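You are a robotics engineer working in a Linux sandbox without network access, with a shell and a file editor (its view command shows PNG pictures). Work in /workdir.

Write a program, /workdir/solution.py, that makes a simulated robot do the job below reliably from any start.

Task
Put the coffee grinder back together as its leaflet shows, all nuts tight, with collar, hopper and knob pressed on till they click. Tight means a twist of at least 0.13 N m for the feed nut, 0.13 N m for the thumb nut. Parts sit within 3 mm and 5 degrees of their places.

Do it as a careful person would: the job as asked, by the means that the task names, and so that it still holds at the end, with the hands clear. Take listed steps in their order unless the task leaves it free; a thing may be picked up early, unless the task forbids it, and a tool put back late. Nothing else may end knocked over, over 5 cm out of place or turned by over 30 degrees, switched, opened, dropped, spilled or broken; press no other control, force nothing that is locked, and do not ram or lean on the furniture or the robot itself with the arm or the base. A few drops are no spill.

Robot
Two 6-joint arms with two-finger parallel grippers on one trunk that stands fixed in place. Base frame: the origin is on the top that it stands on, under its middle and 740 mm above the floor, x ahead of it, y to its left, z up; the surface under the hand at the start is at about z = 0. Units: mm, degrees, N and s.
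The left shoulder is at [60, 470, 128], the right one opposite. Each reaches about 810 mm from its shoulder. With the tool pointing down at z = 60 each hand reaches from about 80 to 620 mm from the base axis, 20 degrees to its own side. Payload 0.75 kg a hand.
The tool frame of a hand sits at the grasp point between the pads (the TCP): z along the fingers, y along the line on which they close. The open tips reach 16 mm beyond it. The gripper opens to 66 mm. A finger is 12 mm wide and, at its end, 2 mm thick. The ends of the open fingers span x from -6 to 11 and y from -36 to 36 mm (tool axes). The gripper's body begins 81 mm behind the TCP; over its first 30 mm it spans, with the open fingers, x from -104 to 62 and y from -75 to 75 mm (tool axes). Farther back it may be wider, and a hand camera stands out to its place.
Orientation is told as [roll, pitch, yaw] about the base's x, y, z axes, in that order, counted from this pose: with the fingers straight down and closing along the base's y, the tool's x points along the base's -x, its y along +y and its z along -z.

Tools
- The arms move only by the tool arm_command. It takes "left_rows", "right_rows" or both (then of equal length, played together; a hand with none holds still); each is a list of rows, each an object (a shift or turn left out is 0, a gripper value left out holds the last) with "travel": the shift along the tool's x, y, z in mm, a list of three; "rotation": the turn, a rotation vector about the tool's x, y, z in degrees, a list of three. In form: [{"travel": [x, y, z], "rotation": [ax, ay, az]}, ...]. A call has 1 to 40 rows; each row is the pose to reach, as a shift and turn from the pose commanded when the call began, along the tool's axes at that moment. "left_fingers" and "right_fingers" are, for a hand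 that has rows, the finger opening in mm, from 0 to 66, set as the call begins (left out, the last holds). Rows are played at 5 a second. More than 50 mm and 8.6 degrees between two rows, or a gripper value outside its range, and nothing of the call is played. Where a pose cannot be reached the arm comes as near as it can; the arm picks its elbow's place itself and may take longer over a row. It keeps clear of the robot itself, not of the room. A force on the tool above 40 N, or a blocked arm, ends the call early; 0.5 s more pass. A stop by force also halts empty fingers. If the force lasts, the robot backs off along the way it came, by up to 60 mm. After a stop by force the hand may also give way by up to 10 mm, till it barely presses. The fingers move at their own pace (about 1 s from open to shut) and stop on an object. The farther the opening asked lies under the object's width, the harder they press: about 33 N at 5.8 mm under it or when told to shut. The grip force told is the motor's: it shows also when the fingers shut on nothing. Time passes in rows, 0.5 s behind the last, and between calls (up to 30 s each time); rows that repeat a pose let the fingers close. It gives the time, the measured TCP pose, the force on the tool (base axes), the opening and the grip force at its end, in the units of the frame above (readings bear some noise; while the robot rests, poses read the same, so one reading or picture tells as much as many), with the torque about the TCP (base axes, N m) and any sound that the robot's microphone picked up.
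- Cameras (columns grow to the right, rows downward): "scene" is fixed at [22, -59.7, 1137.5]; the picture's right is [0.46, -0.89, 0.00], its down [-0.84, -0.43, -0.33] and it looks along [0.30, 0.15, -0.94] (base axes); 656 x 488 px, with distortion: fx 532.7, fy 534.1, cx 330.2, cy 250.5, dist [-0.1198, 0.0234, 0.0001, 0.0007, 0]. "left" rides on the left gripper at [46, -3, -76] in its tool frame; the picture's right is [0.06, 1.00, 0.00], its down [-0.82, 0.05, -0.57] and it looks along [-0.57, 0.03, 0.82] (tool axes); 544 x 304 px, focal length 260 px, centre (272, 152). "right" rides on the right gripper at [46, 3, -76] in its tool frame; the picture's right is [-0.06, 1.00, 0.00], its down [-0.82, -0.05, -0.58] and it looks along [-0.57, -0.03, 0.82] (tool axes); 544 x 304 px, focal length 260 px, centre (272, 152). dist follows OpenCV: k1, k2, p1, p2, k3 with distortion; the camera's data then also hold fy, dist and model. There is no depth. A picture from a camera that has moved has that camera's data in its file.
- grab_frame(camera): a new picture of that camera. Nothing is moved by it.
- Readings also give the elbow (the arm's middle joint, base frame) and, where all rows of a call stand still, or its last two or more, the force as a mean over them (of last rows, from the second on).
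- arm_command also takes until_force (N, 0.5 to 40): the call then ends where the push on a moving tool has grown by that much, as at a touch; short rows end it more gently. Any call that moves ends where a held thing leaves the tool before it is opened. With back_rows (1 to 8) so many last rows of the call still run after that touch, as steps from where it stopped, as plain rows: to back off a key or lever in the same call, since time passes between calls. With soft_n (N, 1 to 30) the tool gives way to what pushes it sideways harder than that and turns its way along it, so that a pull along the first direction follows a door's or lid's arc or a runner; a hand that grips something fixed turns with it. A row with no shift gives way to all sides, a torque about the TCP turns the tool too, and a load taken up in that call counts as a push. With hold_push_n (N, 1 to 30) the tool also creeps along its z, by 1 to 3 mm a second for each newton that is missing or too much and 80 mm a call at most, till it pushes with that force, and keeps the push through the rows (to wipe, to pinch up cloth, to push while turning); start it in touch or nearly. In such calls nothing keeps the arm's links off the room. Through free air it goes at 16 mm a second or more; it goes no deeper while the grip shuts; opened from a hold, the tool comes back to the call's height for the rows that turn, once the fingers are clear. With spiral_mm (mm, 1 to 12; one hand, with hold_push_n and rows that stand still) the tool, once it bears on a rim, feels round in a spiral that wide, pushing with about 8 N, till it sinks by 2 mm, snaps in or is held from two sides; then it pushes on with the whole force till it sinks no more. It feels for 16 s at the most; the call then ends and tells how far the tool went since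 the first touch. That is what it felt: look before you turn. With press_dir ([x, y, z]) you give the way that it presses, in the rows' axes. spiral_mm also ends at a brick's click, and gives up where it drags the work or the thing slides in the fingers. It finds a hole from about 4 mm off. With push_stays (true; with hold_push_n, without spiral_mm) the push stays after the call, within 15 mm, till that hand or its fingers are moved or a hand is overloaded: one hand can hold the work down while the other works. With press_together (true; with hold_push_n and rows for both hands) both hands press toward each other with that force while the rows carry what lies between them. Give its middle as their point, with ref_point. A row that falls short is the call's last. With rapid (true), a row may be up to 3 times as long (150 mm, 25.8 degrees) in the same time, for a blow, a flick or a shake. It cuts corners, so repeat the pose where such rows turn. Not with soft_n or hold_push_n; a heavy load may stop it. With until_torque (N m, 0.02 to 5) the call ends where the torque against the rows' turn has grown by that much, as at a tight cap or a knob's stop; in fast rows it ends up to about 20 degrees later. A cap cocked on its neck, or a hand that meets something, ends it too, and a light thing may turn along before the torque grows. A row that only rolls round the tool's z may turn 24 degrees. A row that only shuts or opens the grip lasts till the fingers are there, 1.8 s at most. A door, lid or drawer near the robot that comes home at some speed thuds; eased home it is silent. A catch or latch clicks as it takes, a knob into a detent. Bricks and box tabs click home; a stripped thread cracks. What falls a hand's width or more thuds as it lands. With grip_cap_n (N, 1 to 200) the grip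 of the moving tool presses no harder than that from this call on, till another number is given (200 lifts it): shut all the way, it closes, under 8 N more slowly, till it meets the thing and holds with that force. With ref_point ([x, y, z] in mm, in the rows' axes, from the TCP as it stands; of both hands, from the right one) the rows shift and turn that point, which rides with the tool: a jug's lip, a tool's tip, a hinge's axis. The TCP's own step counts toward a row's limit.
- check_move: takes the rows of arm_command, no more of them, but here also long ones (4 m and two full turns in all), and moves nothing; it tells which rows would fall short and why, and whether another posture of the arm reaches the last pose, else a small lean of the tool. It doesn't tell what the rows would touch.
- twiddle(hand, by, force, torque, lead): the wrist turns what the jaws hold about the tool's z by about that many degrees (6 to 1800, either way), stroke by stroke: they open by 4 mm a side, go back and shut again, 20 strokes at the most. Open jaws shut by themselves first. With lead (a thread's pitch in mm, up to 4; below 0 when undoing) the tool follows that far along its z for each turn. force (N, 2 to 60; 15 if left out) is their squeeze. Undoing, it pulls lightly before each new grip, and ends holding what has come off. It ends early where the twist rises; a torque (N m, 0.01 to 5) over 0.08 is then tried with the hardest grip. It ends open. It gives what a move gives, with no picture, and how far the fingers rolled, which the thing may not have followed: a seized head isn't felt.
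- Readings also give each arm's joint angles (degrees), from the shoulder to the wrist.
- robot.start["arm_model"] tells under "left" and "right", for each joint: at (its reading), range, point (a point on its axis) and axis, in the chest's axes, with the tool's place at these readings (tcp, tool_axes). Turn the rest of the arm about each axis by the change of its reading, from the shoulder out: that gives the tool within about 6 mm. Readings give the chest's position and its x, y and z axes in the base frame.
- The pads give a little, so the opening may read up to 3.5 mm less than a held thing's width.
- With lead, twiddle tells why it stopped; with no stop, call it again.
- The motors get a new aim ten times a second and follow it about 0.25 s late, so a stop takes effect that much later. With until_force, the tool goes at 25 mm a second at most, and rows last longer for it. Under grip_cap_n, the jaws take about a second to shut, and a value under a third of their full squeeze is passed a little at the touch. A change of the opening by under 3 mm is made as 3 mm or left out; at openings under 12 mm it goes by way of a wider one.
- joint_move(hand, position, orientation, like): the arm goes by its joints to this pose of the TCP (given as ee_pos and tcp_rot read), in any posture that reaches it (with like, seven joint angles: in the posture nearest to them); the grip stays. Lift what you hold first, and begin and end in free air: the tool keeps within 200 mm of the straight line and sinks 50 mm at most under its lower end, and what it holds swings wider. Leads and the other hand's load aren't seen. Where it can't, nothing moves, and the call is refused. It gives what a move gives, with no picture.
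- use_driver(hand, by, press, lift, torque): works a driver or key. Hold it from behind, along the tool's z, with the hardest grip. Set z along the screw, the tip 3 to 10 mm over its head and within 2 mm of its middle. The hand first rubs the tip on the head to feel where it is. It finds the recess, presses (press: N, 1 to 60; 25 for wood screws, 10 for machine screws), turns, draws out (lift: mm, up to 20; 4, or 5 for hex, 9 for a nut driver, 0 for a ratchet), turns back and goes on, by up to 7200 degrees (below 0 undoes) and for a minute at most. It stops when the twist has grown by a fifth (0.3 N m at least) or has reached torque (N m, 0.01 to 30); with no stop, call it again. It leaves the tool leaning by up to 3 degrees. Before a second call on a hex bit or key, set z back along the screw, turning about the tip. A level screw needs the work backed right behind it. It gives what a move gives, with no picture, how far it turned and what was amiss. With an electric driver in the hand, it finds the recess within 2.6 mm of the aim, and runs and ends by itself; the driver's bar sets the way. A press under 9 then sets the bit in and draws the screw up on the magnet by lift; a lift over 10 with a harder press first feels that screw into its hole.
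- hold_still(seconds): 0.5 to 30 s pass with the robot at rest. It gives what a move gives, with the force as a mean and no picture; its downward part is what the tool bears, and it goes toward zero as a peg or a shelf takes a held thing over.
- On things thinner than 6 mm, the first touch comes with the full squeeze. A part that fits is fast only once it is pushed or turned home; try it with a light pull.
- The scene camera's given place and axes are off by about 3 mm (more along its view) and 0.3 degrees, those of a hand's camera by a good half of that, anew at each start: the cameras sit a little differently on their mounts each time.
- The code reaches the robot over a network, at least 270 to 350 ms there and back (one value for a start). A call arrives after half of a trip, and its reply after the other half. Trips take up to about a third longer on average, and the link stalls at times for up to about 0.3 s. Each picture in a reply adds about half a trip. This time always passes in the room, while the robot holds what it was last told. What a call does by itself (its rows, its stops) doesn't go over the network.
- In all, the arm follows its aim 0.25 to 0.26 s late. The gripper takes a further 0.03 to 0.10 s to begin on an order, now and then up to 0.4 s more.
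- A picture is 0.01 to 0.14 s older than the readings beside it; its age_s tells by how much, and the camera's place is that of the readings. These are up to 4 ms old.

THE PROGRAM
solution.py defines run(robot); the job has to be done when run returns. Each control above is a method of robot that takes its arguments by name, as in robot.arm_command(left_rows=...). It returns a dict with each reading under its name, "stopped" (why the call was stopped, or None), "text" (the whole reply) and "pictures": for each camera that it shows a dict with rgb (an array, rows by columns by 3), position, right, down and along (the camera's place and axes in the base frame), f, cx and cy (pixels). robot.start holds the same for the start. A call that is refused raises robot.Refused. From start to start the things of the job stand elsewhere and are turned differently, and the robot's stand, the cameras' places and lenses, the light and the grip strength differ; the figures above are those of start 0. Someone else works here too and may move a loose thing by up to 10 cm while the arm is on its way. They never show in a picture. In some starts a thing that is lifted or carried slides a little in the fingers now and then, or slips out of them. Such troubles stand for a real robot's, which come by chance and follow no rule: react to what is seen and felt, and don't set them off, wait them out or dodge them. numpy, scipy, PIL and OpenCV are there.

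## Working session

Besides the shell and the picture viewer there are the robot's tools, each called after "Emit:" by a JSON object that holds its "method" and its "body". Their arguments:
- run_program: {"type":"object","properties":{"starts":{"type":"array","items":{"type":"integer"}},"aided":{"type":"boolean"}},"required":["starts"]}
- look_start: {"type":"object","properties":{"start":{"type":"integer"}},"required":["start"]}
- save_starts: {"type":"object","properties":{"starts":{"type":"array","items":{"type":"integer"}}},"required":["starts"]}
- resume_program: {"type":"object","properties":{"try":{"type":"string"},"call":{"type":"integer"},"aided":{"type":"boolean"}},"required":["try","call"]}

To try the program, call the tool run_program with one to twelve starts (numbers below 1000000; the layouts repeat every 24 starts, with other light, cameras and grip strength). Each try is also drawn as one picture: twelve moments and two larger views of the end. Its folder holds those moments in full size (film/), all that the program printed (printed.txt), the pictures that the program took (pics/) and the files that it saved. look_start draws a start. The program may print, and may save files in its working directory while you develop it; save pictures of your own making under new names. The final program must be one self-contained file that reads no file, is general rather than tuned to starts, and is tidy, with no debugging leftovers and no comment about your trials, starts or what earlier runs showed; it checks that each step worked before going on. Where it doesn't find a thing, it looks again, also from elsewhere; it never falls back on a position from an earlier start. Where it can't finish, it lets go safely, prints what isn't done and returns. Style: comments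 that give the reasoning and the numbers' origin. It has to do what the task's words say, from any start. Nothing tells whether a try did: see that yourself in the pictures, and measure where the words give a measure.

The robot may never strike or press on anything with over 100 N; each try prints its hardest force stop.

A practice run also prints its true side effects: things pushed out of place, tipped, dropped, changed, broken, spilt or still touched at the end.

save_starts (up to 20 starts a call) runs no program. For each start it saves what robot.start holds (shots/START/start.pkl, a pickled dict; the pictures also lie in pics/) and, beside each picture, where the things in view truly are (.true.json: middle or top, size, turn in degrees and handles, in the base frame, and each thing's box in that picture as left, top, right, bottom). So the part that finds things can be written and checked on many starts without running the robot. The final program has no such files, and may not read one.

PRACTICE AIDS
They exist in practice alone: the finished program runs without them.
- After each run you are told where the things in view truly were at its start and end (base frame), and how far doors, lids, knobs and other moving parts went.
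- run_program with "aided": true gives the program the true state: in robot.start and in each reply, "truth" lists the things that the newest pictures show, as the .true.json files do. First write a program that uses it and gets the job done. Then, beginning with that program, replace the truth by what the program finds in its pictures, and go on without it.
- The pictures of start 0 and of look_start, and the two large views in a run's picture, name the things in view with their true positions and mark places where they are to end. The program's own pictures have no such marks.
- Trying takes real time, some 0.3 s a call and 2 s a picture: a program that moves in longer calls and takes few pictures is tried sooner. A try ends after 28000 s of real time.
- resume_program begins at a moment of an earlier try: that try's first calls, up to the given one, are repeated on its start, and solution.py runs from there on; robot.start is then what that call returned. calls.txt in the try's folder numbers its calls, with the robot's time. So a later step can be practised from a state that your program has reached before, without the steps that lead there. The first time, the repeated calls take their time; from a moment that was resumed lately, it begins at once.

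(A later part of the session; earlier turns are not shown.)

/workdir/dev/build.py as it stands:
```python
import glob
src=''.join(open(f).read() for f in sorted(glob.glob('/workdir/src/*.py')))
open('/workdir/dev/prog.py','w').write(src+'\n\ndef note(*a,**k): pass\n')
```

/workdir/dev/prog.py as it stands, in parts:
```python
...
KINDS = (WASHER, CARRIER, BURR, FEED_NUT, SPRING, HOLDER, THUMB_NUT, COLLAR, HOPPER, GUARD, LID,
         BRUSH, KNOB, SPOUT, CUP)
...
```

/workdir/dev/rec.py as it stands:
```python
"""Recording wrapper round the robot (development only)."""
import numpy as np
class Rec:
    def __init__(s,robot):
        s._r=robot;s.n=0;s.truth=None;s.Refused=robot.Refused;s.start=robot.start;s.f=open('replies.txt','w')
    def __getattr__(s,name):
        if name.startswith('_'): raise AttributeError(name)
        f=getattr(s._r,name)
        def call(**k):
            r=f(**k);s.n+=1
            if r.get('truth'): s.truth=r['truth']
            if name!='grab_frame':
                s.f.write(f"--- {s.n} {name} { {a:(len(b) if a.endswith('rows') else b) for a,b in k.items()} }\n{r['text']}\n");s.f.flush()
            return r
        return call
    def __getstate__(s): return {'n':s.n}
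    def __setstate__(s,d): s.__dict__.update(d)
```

```bash
cd /workdir; sed -n 330,640p src/i_job.py; cat dev/dbg.py dev/sol_dev.py
```

```text
            raise Failed(f"no hand can bring the {thing.kind.name} nearer")
        _, neighbour, swept = max(options, key=lambda o: o[0])
        self.stage(neighbour, self.left, keep_clear + swept, patience - 1)

    def free_hands(self):
        """After a mishap: get clear of things, and set down what is still held."""
        for arm in self.arms:
            if arm.held and arm.width > 3:
                arm.line(shifted(arm.tool, 35 * UP), pace=0.4)
                solids = self.solids()
                spots = self.spots(arm, arm, arm.held, solids)
                # A part that has swung in the fingers may have to be let go a little too high.
                for tilt, drop in itertools.product(arm.held.kind.rests, (0, 4)):
                    goals = rests(self.arms, arm.held.kind, spots, tilt, solids)
                    goal = best_rest(arm, goals, solids, arm.hold @ pose((0, 0, -drop)), arm.width)[1]
                    if goal is not None:
                        self.set_down(arm, goal)
                        break
                else:
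                    raise Failed(f"there is no room to set the {arm.held.kind.name} down")
            elif arm.gap(arm.q, self.solids(), arm.width) < 15:
                self.let_go(arm, min(66, arm.width + 6), -30 * arm.tool[:3, 2])
            arm.carry(None)

    # ---- making room for the nuts

    def plan_slide(self):
        """The best way to push the base toward the left shoulder: the hand's first pose, the
        shift, the room that this takes and the things that stand in it."""
        arm, grinder, plans = self.right, self.grinder, []
        fixed = self.room + grinder.solids()
        for angle, swung in itertools.product(range(80, 151, 10), (0, -12)):
            way = level(angle)
            length = next((s for s in range(0, 200, 5) if farthest_stud(
                shifted(grinder.pose, s * way)) < EASY_REACH - 15), None)
            if length is None:
                continue
            # The open fingers cradle the tower 35 mm over the table, too low to tip the base;
            # the hand leans till its body clears the tower's top.
            R = tool_axes(angle + swung, 55)
            tool = pose(grinder.pose[:3, 3] - 51 * way + 35 * UP - R @ GRIP, R)
            stops = [s * way for s in np.linspace(0, length, 5)]
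            plates = [shifted(grinder.pose @ pose(PLATE_MIDDLE), by) for by in stops]
            corners = apply(shifted(grinder.pose, stops[-1]), PLATE_CORNERS)
            good = min(merit(arm, [shifted(tool, by - 15 * way) for by in (0, 40 * UP)], fixed, 50, 5),
                       merit(arm, [shifted(tool, stops[-1])], self.room, 50, 5))
            good -= 0.3 * max(45 - self.room.gaps(np.column_stack([corners, np.zeros(4)])).min(), 0)
            if good > -np.inf:
                swept = (shadow([shifted(tool, by) for by in [-20 * way] + stops], 50)
                         + Solids(boxes=[(T, (*PLATE_HALF + 8, 200)) for T in plates]))
                blocking = self.in_the_way(swept)
                plans.append((good - 5 * len(blocking) - 0.05 * length + 0.25 * swung,
                              tool, stops[-1], swept, blocking))
        if not plans:
            raise Failed("the base can't be pushed into the left hand's reach")
        return max(plans, key=lambda p: p[0])[1:]

    def slide_base(self):
        """A nut is turned with the hand upright, which shortens its reach. Where the studs are
        too far for that, the right hand pushes the base nearer."""
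        for _ in range(14):
            if farthest_stud(self.grinder.pose) < EASY_REACH:
                return
            tool, shift, swept, blocking = self.plan_slide()
            note("slide", shift, heading(tool[:3, 2]), [t.kind.name for t in blocking])
            if blocking:
                self.stage(blocking[0], self.left, swept)
                continue
            arm, way = self.right, unit(shift)
            self.use(arm)
            arm.travel(shifted(tool, 40 * UP - 15 * way), self.solids(), 50)
            arm.line(shifted(tool, -12 * way), pace=0.4)
            mark(self, "push", tool=tool, shift=shift)
            gone, length = -8.0, np.linalg.norm(shift)
            for _ in range(40):
                # Each call adds what the soft joints fell short by, till the base gives way.
                arm.line(shifted(tool, (gone + 12) * way), pace=0.3, strain=arm.strain)
                gone = (apply(arm.tool, GRIP) - apply(tool, GRIP)) @ way
                note("push", gone, apply(arm.tool, GRIP) - apply(tool, GRIP) - gone * way,
                     turn_of(arm.tool[:3, :3] @ tool[:3, :3].T), arm.force, np.degrees(arm.strain))
                if gone > length - 6 or np.linalg.norm(arm.force) > 36:
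                    break
            self.grinder.pose = shifted(self.grinder.pose, apply(arm.tool, GRIP) * [1, 1, 0]
                                        + 50 * way - self.grinder.pose[:3, 3])
            arm.line(shifted(arm.tool, -16 * way), pace=0.3)
            arm.line(shifted(arm.tool, 50 * UP - 10 * way), pace=0.4)
            self.locate_grinder(self.views_of(self.left, apply(self.grinder.pose, TOWER_TOP * UP), 3),
                                reach=27, swing=21)
        raise Failed("the base can't be pushed into the left hand's reach")

    # ---- the leaflet's steps

    def worker(self, kind, seat):
        """The arm that suits a seat best, its merit with the best of holds, and its pose there."""
        solids, plans = self.room + self.grinder.solids(), []
        for arm, lean in itertools.product(self.arms, (0,) if kind in NUTS else LEANS):
            hold = Grasp(Thing(kind, seat), 0, lean, kind.grip_height, kind.grip_width).hold
            plans.append((arm, *best_seating(arm, kind, self.grinder, seat, solids, hold, kind.grip_width)))
        # Most parts lie on the left hand's side.
        best = max(plans, key=lambda p: p[1] + 3 * (p[0] is self.left))
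        if best[2] is None:
            raise Failed(f"no hand can get at the {kind.name}'s place")
        return best

    def fetch(self, arm, kind, seat, ideal):
        """Take a part of that kind in a way that suits its seat about as well as the ideal one.
        Returns the hand's pose at the seat."""
        for moves in range(7):
            things = [thing for thing in self.loose if thing.kind is kind]
            if not things:
                raise Lost(f"no {kind.name} is to be seen")
            plans = [(-np.inf, None, None)]
            for thing in (thing for thing in things if thing.tilt < 20):
                solids = self.solids(thing)
                options = [g for g in grasps(arm, thing, solids) if not (kind in NUTS and g.lean)]
                plans.append(best_pair(options, functools.partial(
                    best_seating, arm, kind, self.grinder, seat, solids)))
            good, grasp, tool = max(plans, key=lambda p: p[0])
            # A poorer hold is put up with only where moving the part about has not helped.
            if grasp and (good - grasp.merit > ideal - 4.5 or moves > 1):
                note("fetch", kind.name, arm.side, good - grasp.merit, ideal, grasp.yaw, grasp.lean, grasp.merit,
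                     heading(-tool[:, 0]))
                self.take(arm, grasp)
                return tool
            self.stage(min(things, key=lambda t: (
                t.tilt > 20, np.linalg.norm(t.middle - SHOULDER[arm.side]))), arm)
        raise Failed(f"the {kind.name} can't be taken so that it can be put in")

    def sight(self, arm, seat, planned):
        """Measure the held part and the grinder in one picture, so that what the arm is off by
        cancels. Returns the hand's pose that seats the part."""
        view, kind = arm.look(), arm.held.kind
        seen = self.measure_hold(arm, view, loose=True)
        self.locate_grinder([view], [(kind.shape, view.tool @ arm.hold)])
        tool = aligned(self.grinder.pose @ seat, arm.hold, planned, kind.round) @ inv(arm.hold)
        if not seen or angle_between(tool[:3, 2], planned[:3, 2]) > 15:
            raise Lost(f"the {kind.name} has slipped too far in the fingers")
        return tool

    def insert(self, arm, seat, planned):
        """Lower the held part into its place; where it lands on a rim, try again a little aside.
        Returns how high over its seat it rests."""
        kind = arm.held.kind
        arm.travel(way_in(kind, self.grinder, planned)[0], self.solids())
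        for aside in ASIDE:
            tool = shifted(self.sight(arm, seat, planned), aside)
            over = shifted(tool, (kind.entry + 4) * UP)
            arm.line(over, pace=0.4)
            arm.settle(over, arm.hold[:3, 3], 0.6, 2.0, 1.0, 6)
            note("over", (arm.tool - tool)[:3, 3], turn_of(arm.tool[:3, :3] @ tool[:3, :3].T))
            if kind is BURR:
                left = kind.rest + self.lower(arm, shifted(tool, kind.rest * UP), 0, 1)
            else:
                left = self.lower(arm, tool, kind.entry)
            note("rests", kind.name, left, arm.clicked)
            # A plain part that is well into its place falls the rest of the way.
            if left < max(kind.rest + 2.2, 0 if kind.rest else min(kind.entry - 5, 7)):
                return left
            arm.line(shifted(over, 6 * UP), pace=0.4)
        raise Lost(f"the {kind.name} does not go into its place")

    def bear_down(self, arm, point):
        """Push harder and harder, till there is a click, the hand sinks without one, or the
        force is near the 40 N that stop the arm."""
        start, top = arm.q, arm.tool[2, 3]
        for force in (14, 18, 22, 26, 29, 31, 33, 33, 33):
            if arm.clicked or top - arm.tool[2, 3] > 4.5:
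                return
            arm.push(force, point, start)
            note("press", force, arm.tool[2, 3] - top, arm.force, arm.clicked, np.degrees(arm.q - start))

    def press(self, arm, kind, seat):
        """Press the part in the hand home. Where it slides in the fingers before it clicks,
        their tips push on its top."""
        point, R = (self.grinder.pose @ seat)[:3, 3], arm.tool[:3, :3]
        self.bear_down(arm, point)
        if arm.clicked:
            return
        on_top = pose(point + (kind.rest + kind.shape.height) * UP - R @ TIPS, R)
        over = shifted(on_top, 7 * UP)
        self.let_go(arm, min(66, kind.grip_width + 4), (over - arm.tool)[2, 3] * UP + 3 * UP)
        arm.fingers(PRESSED[kind])
        arm.settle(over, TIPS, 0.6, 2.0, 1.0, 6)
        self.lower(arm, on_top, beyond=3)
        self.bear_down(arm, point)
        arm.line(shifted(on_top, 10 * UP), pace=0.4)
        if not arm.clicked:
            raise Lost(f"the {kind.name} does not click")

    def screw(self, arm, kind, seat, height):
        """Run down the nut that the hand holds on its thread, that high over its seat, and
        tighten it."""

        def grip_anew(at, point):
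            arm.relax()
            arm.fingers(kind.grip_width + 9)
            arm.roll(at, 22)
            # The base creeps under the strokes, and the more so the farther off the grip is.
            nut = shifted(seat, max(height, 0) * UP)
            self.locate_grinder([arm.look()], [(kind.shape, self.grinder.pose @ nut)])
            R = tool_axes(heading(-arm.tool[:3, 0]))
            T = pose(apply(self.grinder.pose @ nut, kind.grip_height * UP) - R @ point, R)
            arm.settle(T, point, 0.8, 1.5, 1.5)
            arm.fingers(0)
            note("grip", inv(T)[:3] @ arm.tool[:, 3], arm.width)

        arm.push(9, (self.grinder.pose @ seat)[:3, 3], arm.q)
        for _ in range(16):
            before = np.degrees(arm.q[5])
            seated = arm.roll(160, 16, until_torque=0.14)
            height -= PITCH * (np.degrees(arm.q[5]) - before) / 360
            note("stroke", np.degrees(arm.q[5]) - before, height, seated, arm.reply["left_torque"][2])
            if seated:
                # Off their middle the pads squeeze the nut out before the twist is reached.
                grip_anew(-50, GRIP)
                stopped = arm.roll(50, 3, GRIP, until_torque=0.18)
                note("tighten", np.degrees(arm.q[5]) + 50, stopped, arm.reply["left_torque"][2])
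                if stopped and arm.twist(0.19, GRIP):
                    return
            grip_anew(-160, NUT_GRIP)
        raise Failed(f"the {kind.name} does not get tight")

    def put_in(self, kind, seat):
        """One step of the leaflet."""
        arm, ideal, tool = self.worker(kind, seat)
        opening = min(66, kind.grip_width + 4)

        def shows_from_afar():
            middle = apply(self.grinder.pose @ seat, [0, 0, kind.shape.height])
            return self.shows(kind, seat, self.views_of(arm, middle, 3))

        swept = shadow(way_in(kind, self.grinder, tool), opening)
        for _ in range(6):
            for thing in self.in_the_way(swept)[:1]:
                self.stage(thing, arm, swept)
        before = self.grinder.pose
        unchecked, self.unchecked = self.unchecked, []
        if kind in self.missing() and shows_from_afar():
            # It has fallen into its place, or was left there at a mishap.
            height = kind.rest / 2
            if kind not in (*NUTS, *PRESSED):
                return self.grinder.add(Thing(kind, seat))
            tool = shifted(self.grinder.pose @ inv(before) @ tool, height * UP)
            arm.travel(shifted(tool, 30 * UP), self.solids(), opening + 4)
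            arm.line(shifted(tool, 5 * UP), pace=0.3)
            arm.settle(tool, GRIP, 0.8, 1.5, 1.5)
            arm.fingers(0)
        elif unchecked:
            raise Lost(f"the {kind.name} has left its place")
        else:
            tool = self.fetch(arm, kind, seat, ideal)
            mark(self, "fetched", tool=tool)
            height = self.insert(arm, seat, tool)
            arm.carry(None)  # whatever befalls now, the part stays where it is
        self.unchecked = [Thing(kind, seat)]
        mark(self, "touch", left=height)
        if kind in NUTS:
            self.screw(arm, kind, seat, height)
        elif kind in PRESSED:
            self.press(arm, kind, seat)
        self.let_go(arm, opening, way_out(kind, arm.tool))
        solids = self.solids() + Solids(kind.shape.cylinders(self.grinder.pose @ seat))
        arm.fingers(next((width for width in (66, 54, 42) if arm.gap(arm.q, solids, width) > 6), opening))
        if not (self.shows(kind, seat, [arm.look()]) or shows_from_afar()):
            raise Lost(f"the {kind.name} is not to be seen in its place")
        self.grinder.add(self.unchecked.pop())
        arm.clicked = False
        mark(self, "seated")

    def persist(self, step, *arguments):
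        """Do a step; after a mishap, look round and begin it anew."""
        for tries_left in range(4, -1, -1):
            try:
                return step(*arguments)
            except (Lost, Stopped) as mishap:
                note("MISHAP", mishap)
                if not tries_left:
                    raise
                print(f"Looking again: {mishap}.")
            self.free_hands()
            self.look_again()
            mark(self, "again")

    def assemble(self):
        self.persist(self.slide_base)
        for kind, seat in STEPS[len(self.grinder.parts):]:
            self.persist(self.put_in, kind, seat)

    def withdraw(self):
        self.free_hands()
        for arm in self.arms:
            self.park(arm)


def run(robot):
    job = Job(robot)
    try:
        job.begin()
        mark(job, "begun")
        job.assemble()
        print("The grinder is put together.")
    except (Failed, robot.Refused) as trouble:
        done = len(job.grinder.parts) if job.grinder else 0
        print(f"Stopped: {trouble}. Not put in:", ", ".join(kind.name for kind, _ in STEPS[done:]))
    try:
        job.withdraw()
    except (Failed, robot.Refused) as trouble:
        print(f"The hands are not clear: {trouble}.")
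"""Development helpers: notes, overlays, checkpoints."""
import sys,pickle,io,os,json,time;sys.path.insert(0,'/workdir/dev')
import prog
from prog import *
from rec import Rec
from PIL import Image
np.set_printoptions(precision=1,suppress=True,linewidth=200)
class G: robot=None;log=None
def fmt(a):
    if isinstance(a,(float,np.floating)): return f'{a:.2f}'
    if isinstance(a,np.ndarray): return '['+' '.join(f'{x:.1f}' for x in a.ravel())+']'
    return str(a)
def draw(view,items,screens=(),k=2):
    im=cv2.resize(view.rgb,None,fx=k,fy=k,interpolation=cv2.INTER_CUBIC)
    if im.mean()<100: im=(255*(im/255.)**0.7).astype(np.uint8)
    for i,((sh,T),col) in enumerate(zip(items,[(0,255,0),(255,0,255),(0,255,255)]*9)):
        _,uv,n=outline_in(view,sh,T,screens if i==0 else ())
        for p in (uv+.5)*k-.5: cv2.circle(im,tuple(np.round(p*8).astype(int)),6,col,-1,cv2.LINE_AA,3)
    return im[::-1,::-1]
def note(*a,view=None,items=(),screens=(),show=False):
    line=f'{G.robot.n} '+' '.join(map(fmt,a))
    if items and a[0] in ('hold','held','inspect','locate') and G.robot.truth:
        sh,T=items[0];m=apply(T,[0,0,sh.height/2])
        o=min(G.robot.truth,key=lambda o:np.linalg.norm(o['centre']-m)+50*(a[1].split()[-1] not in o['name']))
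        line+=f" TRUE {fmt(o['centre']-m)} tilt {o.get('tilt')}"
    if show or G.loud: print(line)
    G.log.write(line+'\n');G.log.flush()
    if view is not None: Image.fromarray(draw(view,items,screens)).save(f'n{G.robot.n:04d}_{a[0]}.jpg',quality=88)
class P(pickle.Pickler):
    def persistent_id(s,o):
        if isinstance(o,Kind): return KINDS.index(o)
        if isinstance(o,Rec): return 'robot'
class U(pickle.Unpickler):
    def persistent_load(s,i): return G.robot if i=='robot' else KINDS[i]
def dump(o,f):
    with open(f,'wb') as h: P(h).dump(o)
def undump(f): return U(open(f,'rb')).load()
def mark(job,name,**extra):
    dump((job,extra),f'ck{G.robot.n:04d}.pkl');note('MARK',name)
def setup(robot,loud=False):
    G.robot=Rec(robot);G.log=open('log.txt','w');G.loud=loud;prog.note=note;prog.mark=mark;return G.robot
def resume(run,n):
    job,extra=undump(f'/workdir/runs/{run}/ck{n:04d}.pkl')
    if G.robot: G.robot.n=n
    for t in job.loose: t.shape=t.kind.shape
    for a in job.arms:
        if not hasattr(a,'clicked'): a.clicked=False
    if not hasattr(job,'rounds'): job.rounds=1
    if not hasattr(job,'unchecked'): job.unchecked=[]
    g=Grinder(job.grinder.pose)
    for p in job.grinder.parts: g.add(Thing(p.kind,min(p.kind.seats,key=lambda s:np.abs(s-p.pose).sum())))
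    job.grinder=g
    return job,extra
def some(robot,kinds):
    job=Job(robot);job.begin();mark(job,'begun')
    for kind,seat in STEPS:
        if kind in kinds:
            try: job.persist(job.put_in,kind,seat)
            except Failed as e: note('FAILED',e,show=True);job.free_hands()
    job.withdraw()
def go(job):
    try: job.assemble();print('DONE')
    except Failed as e: note('FAILED',e,show=True)
    job.withdraw()
def offline(loud=True):
    class R: n=0;truth=None
    G.robot=R();G.log=open('/dev/null','w');G.loud=loud;prog.note=lambda *a,**k:note(*a) ;prog.mark=lambda *a,**k:None
def ck(run,n):
    import glob
    m=max(k for k in (int(f[-8:-4]) for f in glob.glob(f'/workdir/runs/{run}/ck*.pkl')) if k<=n)
    return resume(run,m)
def grabs(run):
    return [int(l.split()[0]) for l in open(f'/workdir/runs/{run}/calls.txt') if 'grab_frame' in l]
def load_view(run,n,job):
    """The picture grabbed in call n."""
    import glob
    d=f'/workdir/runs/{run}';k=grabs(run).index(n)
    fs=sorted((f for f in glob.glob(f'{d}/pics/*.png') if '/000_' not in f),key=lambda f:int(f.split('/')[-1].split('_')[0]));assert len(fs)==len(grabs(run)),(len(fs),len(grabs(run)));f=fs[k];side=f.split('_')[-1][:-4]
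    p=json.load(open(f[:-3]+'json'));p['rgb']=np.array(Image.open(f).convert('RGB'))
    arm=getattr(job,side);w=66
    for l in open(d+'/replies.txt'):
        if l.startswith('--- ') and int(l.split()[1])>n: break
        if l.startswith(side+'_gripper_width'): w=float(l.split()[1])
    arm.q=inverse(side,camera_pose(p)@inv(arm.told_mount));arm.width=w
    return View(arm,p)
import sys; sys.path.insert(0,'/workdir/dev')
from dbg import *
def run(robot):
    prog.run(setup(robot))
```

```bash
cd /workdir; cat dev/ed.py; cat dev/release.py; cat solution.py; grep -n "left the\|leaves\|slip" -i runs/035_start8/replies.txt | head; grep -n -A14 "^--- 73" runs/035_start8/replies.txt | cut -c1-200; ls runs | tail -20
```

```text
def edit(p,*pairs):
    p='/workdir/'+p;s=open(p).read()
    for a,b in zip(pairs[::2],pairs[1::2]):
        if isinstance(a,tuple):
            i=s.index(a[0]);j=s.index(a[1],i) if a[1] else len(s);s=s[:i]+b+s[j:]
        else:
            assert s.count(a)==1,(s.count(a),a);s=s.replace(a,b)
    open(p,'w').write(s)
"""src/*.py without the development notes -> /workdir/final.py"""
import ast,glob,re
src=''.join(open(f).read() for f in sorted(glob.glob('/workdir/src/*.py')))
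lines=src.split('\n');drop=set()
for n in ast.walk(ast.parse(src)):
    if isinstance(n,ast.Expr) and isinstance(n.value,ast.Call) and getattr(n.value.func,'id','') in ('note','mark'):
        drop|=set(range(n.lineno-1,n.end_lineno))
drop|={i for i,l in enumerate(lines) if l.rstrip().endswith('# dev')}
out='\n'.join(l for i,l in enumerate(lines) if i not in drop)
out=re.sub(r'\n+(# -{20,} )',r'\n\n\n\1',out)
t=ast.parse(out)
open('/workdir/final.py','w').write(out)
for f in ast.walk(t):
    if isinstance(f,ast.FunctionDef):
        st={n.id for n in ast.walk(f) if isinstance(n,ast.Name) and isinstance(n.ctx,ast.Store)}|{a.arg for a in f.args.args}
        ld={n.id for n in ast.walk(f) if isinstance(n,ast.Name) and isinstance(n.ctx,ast.Load)}
        u=st-ld-{'_','self'}
        if u: print('unused in',f.name,u)
print(len(out.split('\n')),'lines; long:',[i+1 for i,l in enumerate(out.split('\n')) if len(l)>105])
import sys; sys.path.insert(0,'/workdir/dev')
from dbg import *
def run(robot):
    robot=setup(robot)
    job=Job(robot);job.begin();mark(job,'begun')
    rng=np.random.default_rng(int(job.grinder.pose[0,3]*10))
    drops=[];ghosts=[]
    for k in rng.permutation(len(job.loose)).tolist()*2:
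        if len(drops)==8: break
        thing=job.loose[k%len(job.loose)]
        if thing.tilt>20 or thing in ghosts or any(np.linalg.norm((thing.middle-p)[:2])<90 for _,p in drops): continue
        opts=[(g.merit,i,arm,g) for arm in job.arms for i,g in enumerate(grasps(arm,thing,job.solids(thing))[:1])]
        if not opts: continue
        _,_,arm,g=max(opts,key=lambda o:o[0])
        if g.merit<5: continue
        try:
            job.take(arm,g)
            for _ in range(60):
                r=len(drops)%4
                if r==1: p=apply(job.grinder.pose,[rng.uniform(-50,125),rng.uniform(-80,80),0])
                elif r==3: p=job.loose[rng.integers(len(job.loose))].middle+rng.uniform(10,35)*level(rng.uniform(0,360))
                else: p=thing.middle+rng.uniform(20,150)*level(rng.uniform(0,360))
                p=np.array([p[0],p[1],rng.uniform(110,170)+(80 if r==1 else 0)])
                T=pose(p,turn(rng.normal(0,4,3))@tool_axes(heading(p-SHOULDER[arm.side]),g.lean));q=arm.solve(T)
                if q is not None and arm.gap(q,job.solids(),66)>15 and -200<p[1]<520 and 120<p[0]<500 and all(np.linalg.norm((p-o)[:2])>80 for _,o in drops): break
            arm.travel(T,job.solids())
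            try: arm.fingers(66)
            except Stopped: pass
            arm.carry(None);drops.append((thing.kind,p));note('DROP',thing.kind.name,r,p)
        except Failed as e:
            note('oops',e,show=True);job.free_hands()
    mark(job,'dropped',drops=drops)
    seen={}
    import prog
    old=Arm.look
    def look(s):
        v=old(s)
        for o in G.robot.truth or []: seen[(o['name'],*np.round(np.array(o['centre'])/8))]=o
        return v
    Arm.look=look
    views=job.survey()
    dump((job,views,drops,list(seen.values())),'fallen.pkl')
    for kind,p in drops:
        o=min((o for o in seen.values() if kind.name.split()[-1] in o['name']),key=lambda o:np.linalg.norm((o['centre']-p)[:2]),default=None)
        print(kind.name,p.round(),'->',o and ((np.array(o['centre'])-p*[1,1,0]).round(),o.get('tilt'),'rest z',round(kind.shape.height/2)))
843:stopped in row 9 (left hand): the held thing left the tool; the commanded pose is now the measured one
822:--- 73 arm_command {'left_rows': 25}
823-t: 186.6
824-left_ee_pos: [432.3, 381.9, 141.9]
825-left_tcp_rot: [-1.5, 0.4, -25.4]
826-left_wrist_force: [1.3, -0.8, 0.8]
827-left_torque: [-0.01, 0.05, -0.06]
828-left_gripper_width: 0.0
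829-left_gripper_force: 19.0
830-left_joint angles: [12.7, 6.9, 0.0, 98.0, 1.4, 75.9, -13.2]
831-left_elbow: [153.1, 449.1, 419.0]
832-right_ee_pos: [243.9, -470.7, 314.1]
833-right_tcp_rot: [-0.1, -0.8, -0.5]
834-right_wrist_force: [-0.3, 0.6, 0.0]
835-right_torque: [-0.03, -0.01, 0.01]
836-right_gripper_width: 65.9
034_start18
034_start2
034_start5
034_start7
034_start8
035_start0
035_start11
035_start18
035_start3
035_start4
035_start6
035_start7
035_start8
036_start18
037_start18
038_start18
039_start10
039_start12
039_start13
039_start9
```

```bash
cd /workdir; python dev/build.py; cd dev; OMP_NUM_THREADS=1 python -c "
from prog import *
for k in KINDS: print(k.name,k.rests,round(k.centre,1))
"; cat t_fallen.py
```

```text
thrust washer [0, 90] 4.0
burr carrier [0, 90, 180] 2.7
lower burr [0, 90] 3.9
feed nut [0, 96, 180] 11.2
die spring [0, 90] 7.2
upper burr holder [0, 90, 180] 14.4
thumb nut [0, 82, 90, 180] 16.0
grind collar [0, 90] 6.2
hopper [0, 57, 90, 180] 31.0
bean guard [0, 137, 180] 3.7
hopper lid [0, 90, 142, 180] 9.0
brush [0, 90, 180] 30.2
knob [0, 90, 127, 180] 9.3
spout [0, 80, 180] 24.6
dosing cup [0, 90, 180] 17.7
from dbg import *
offline()
run=sys.argv[1]
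job,views,drops,truth=undump(f'/workdir/runs/{run}/fallen.pkl')
for t in job.loose: t.shape=t.kind.shape
job.grinder=Grinder(job.grinder.pose)
job.survey=lambda:views
old=list(job.loose);t0=time.time()
prog.note=lambda *a,**k: note(*a) if a[0]!='found' else None
job.look_again()
print(run,'took',round(time.time()-t0),'missing',[k.name for k in job.missing()])
new=[t for t in job.loose if t not in old]
tiles=[]
for t in new:
    near=best_views(views,t.middle,t.shape.radius,[job.grinder.screen],6)
    print('  ',t.kind.name,t.middle,round(t.tilt),round(search(t.shape,[t.pose],near,np.zeros((1,3)),[job.grinder.screen])[1],2))
    col=[]
    for v in near[:2]:
        im=draw(v,[t.screen],[job.grinder.screen],3)[::-1,::-1];u=(v.project(t.middle)[0]*3).astype(int)
        im=cv2.copyMakeBorder(im,120,120,120,120,0);c=im[u[1]:u[1]+240,u[0]:u[0]+240]
        col.append(cv2.resize(np.ascontiguousarray(c[::-1,::-1]),(150,150),interpolation=cv2.INTER_AREA))
    tiles.append(np.vstack((col*2)[:2]))
Image.fromarray(np.hstack(tiles)).save(f'/tmp/f_{run}.png')
```

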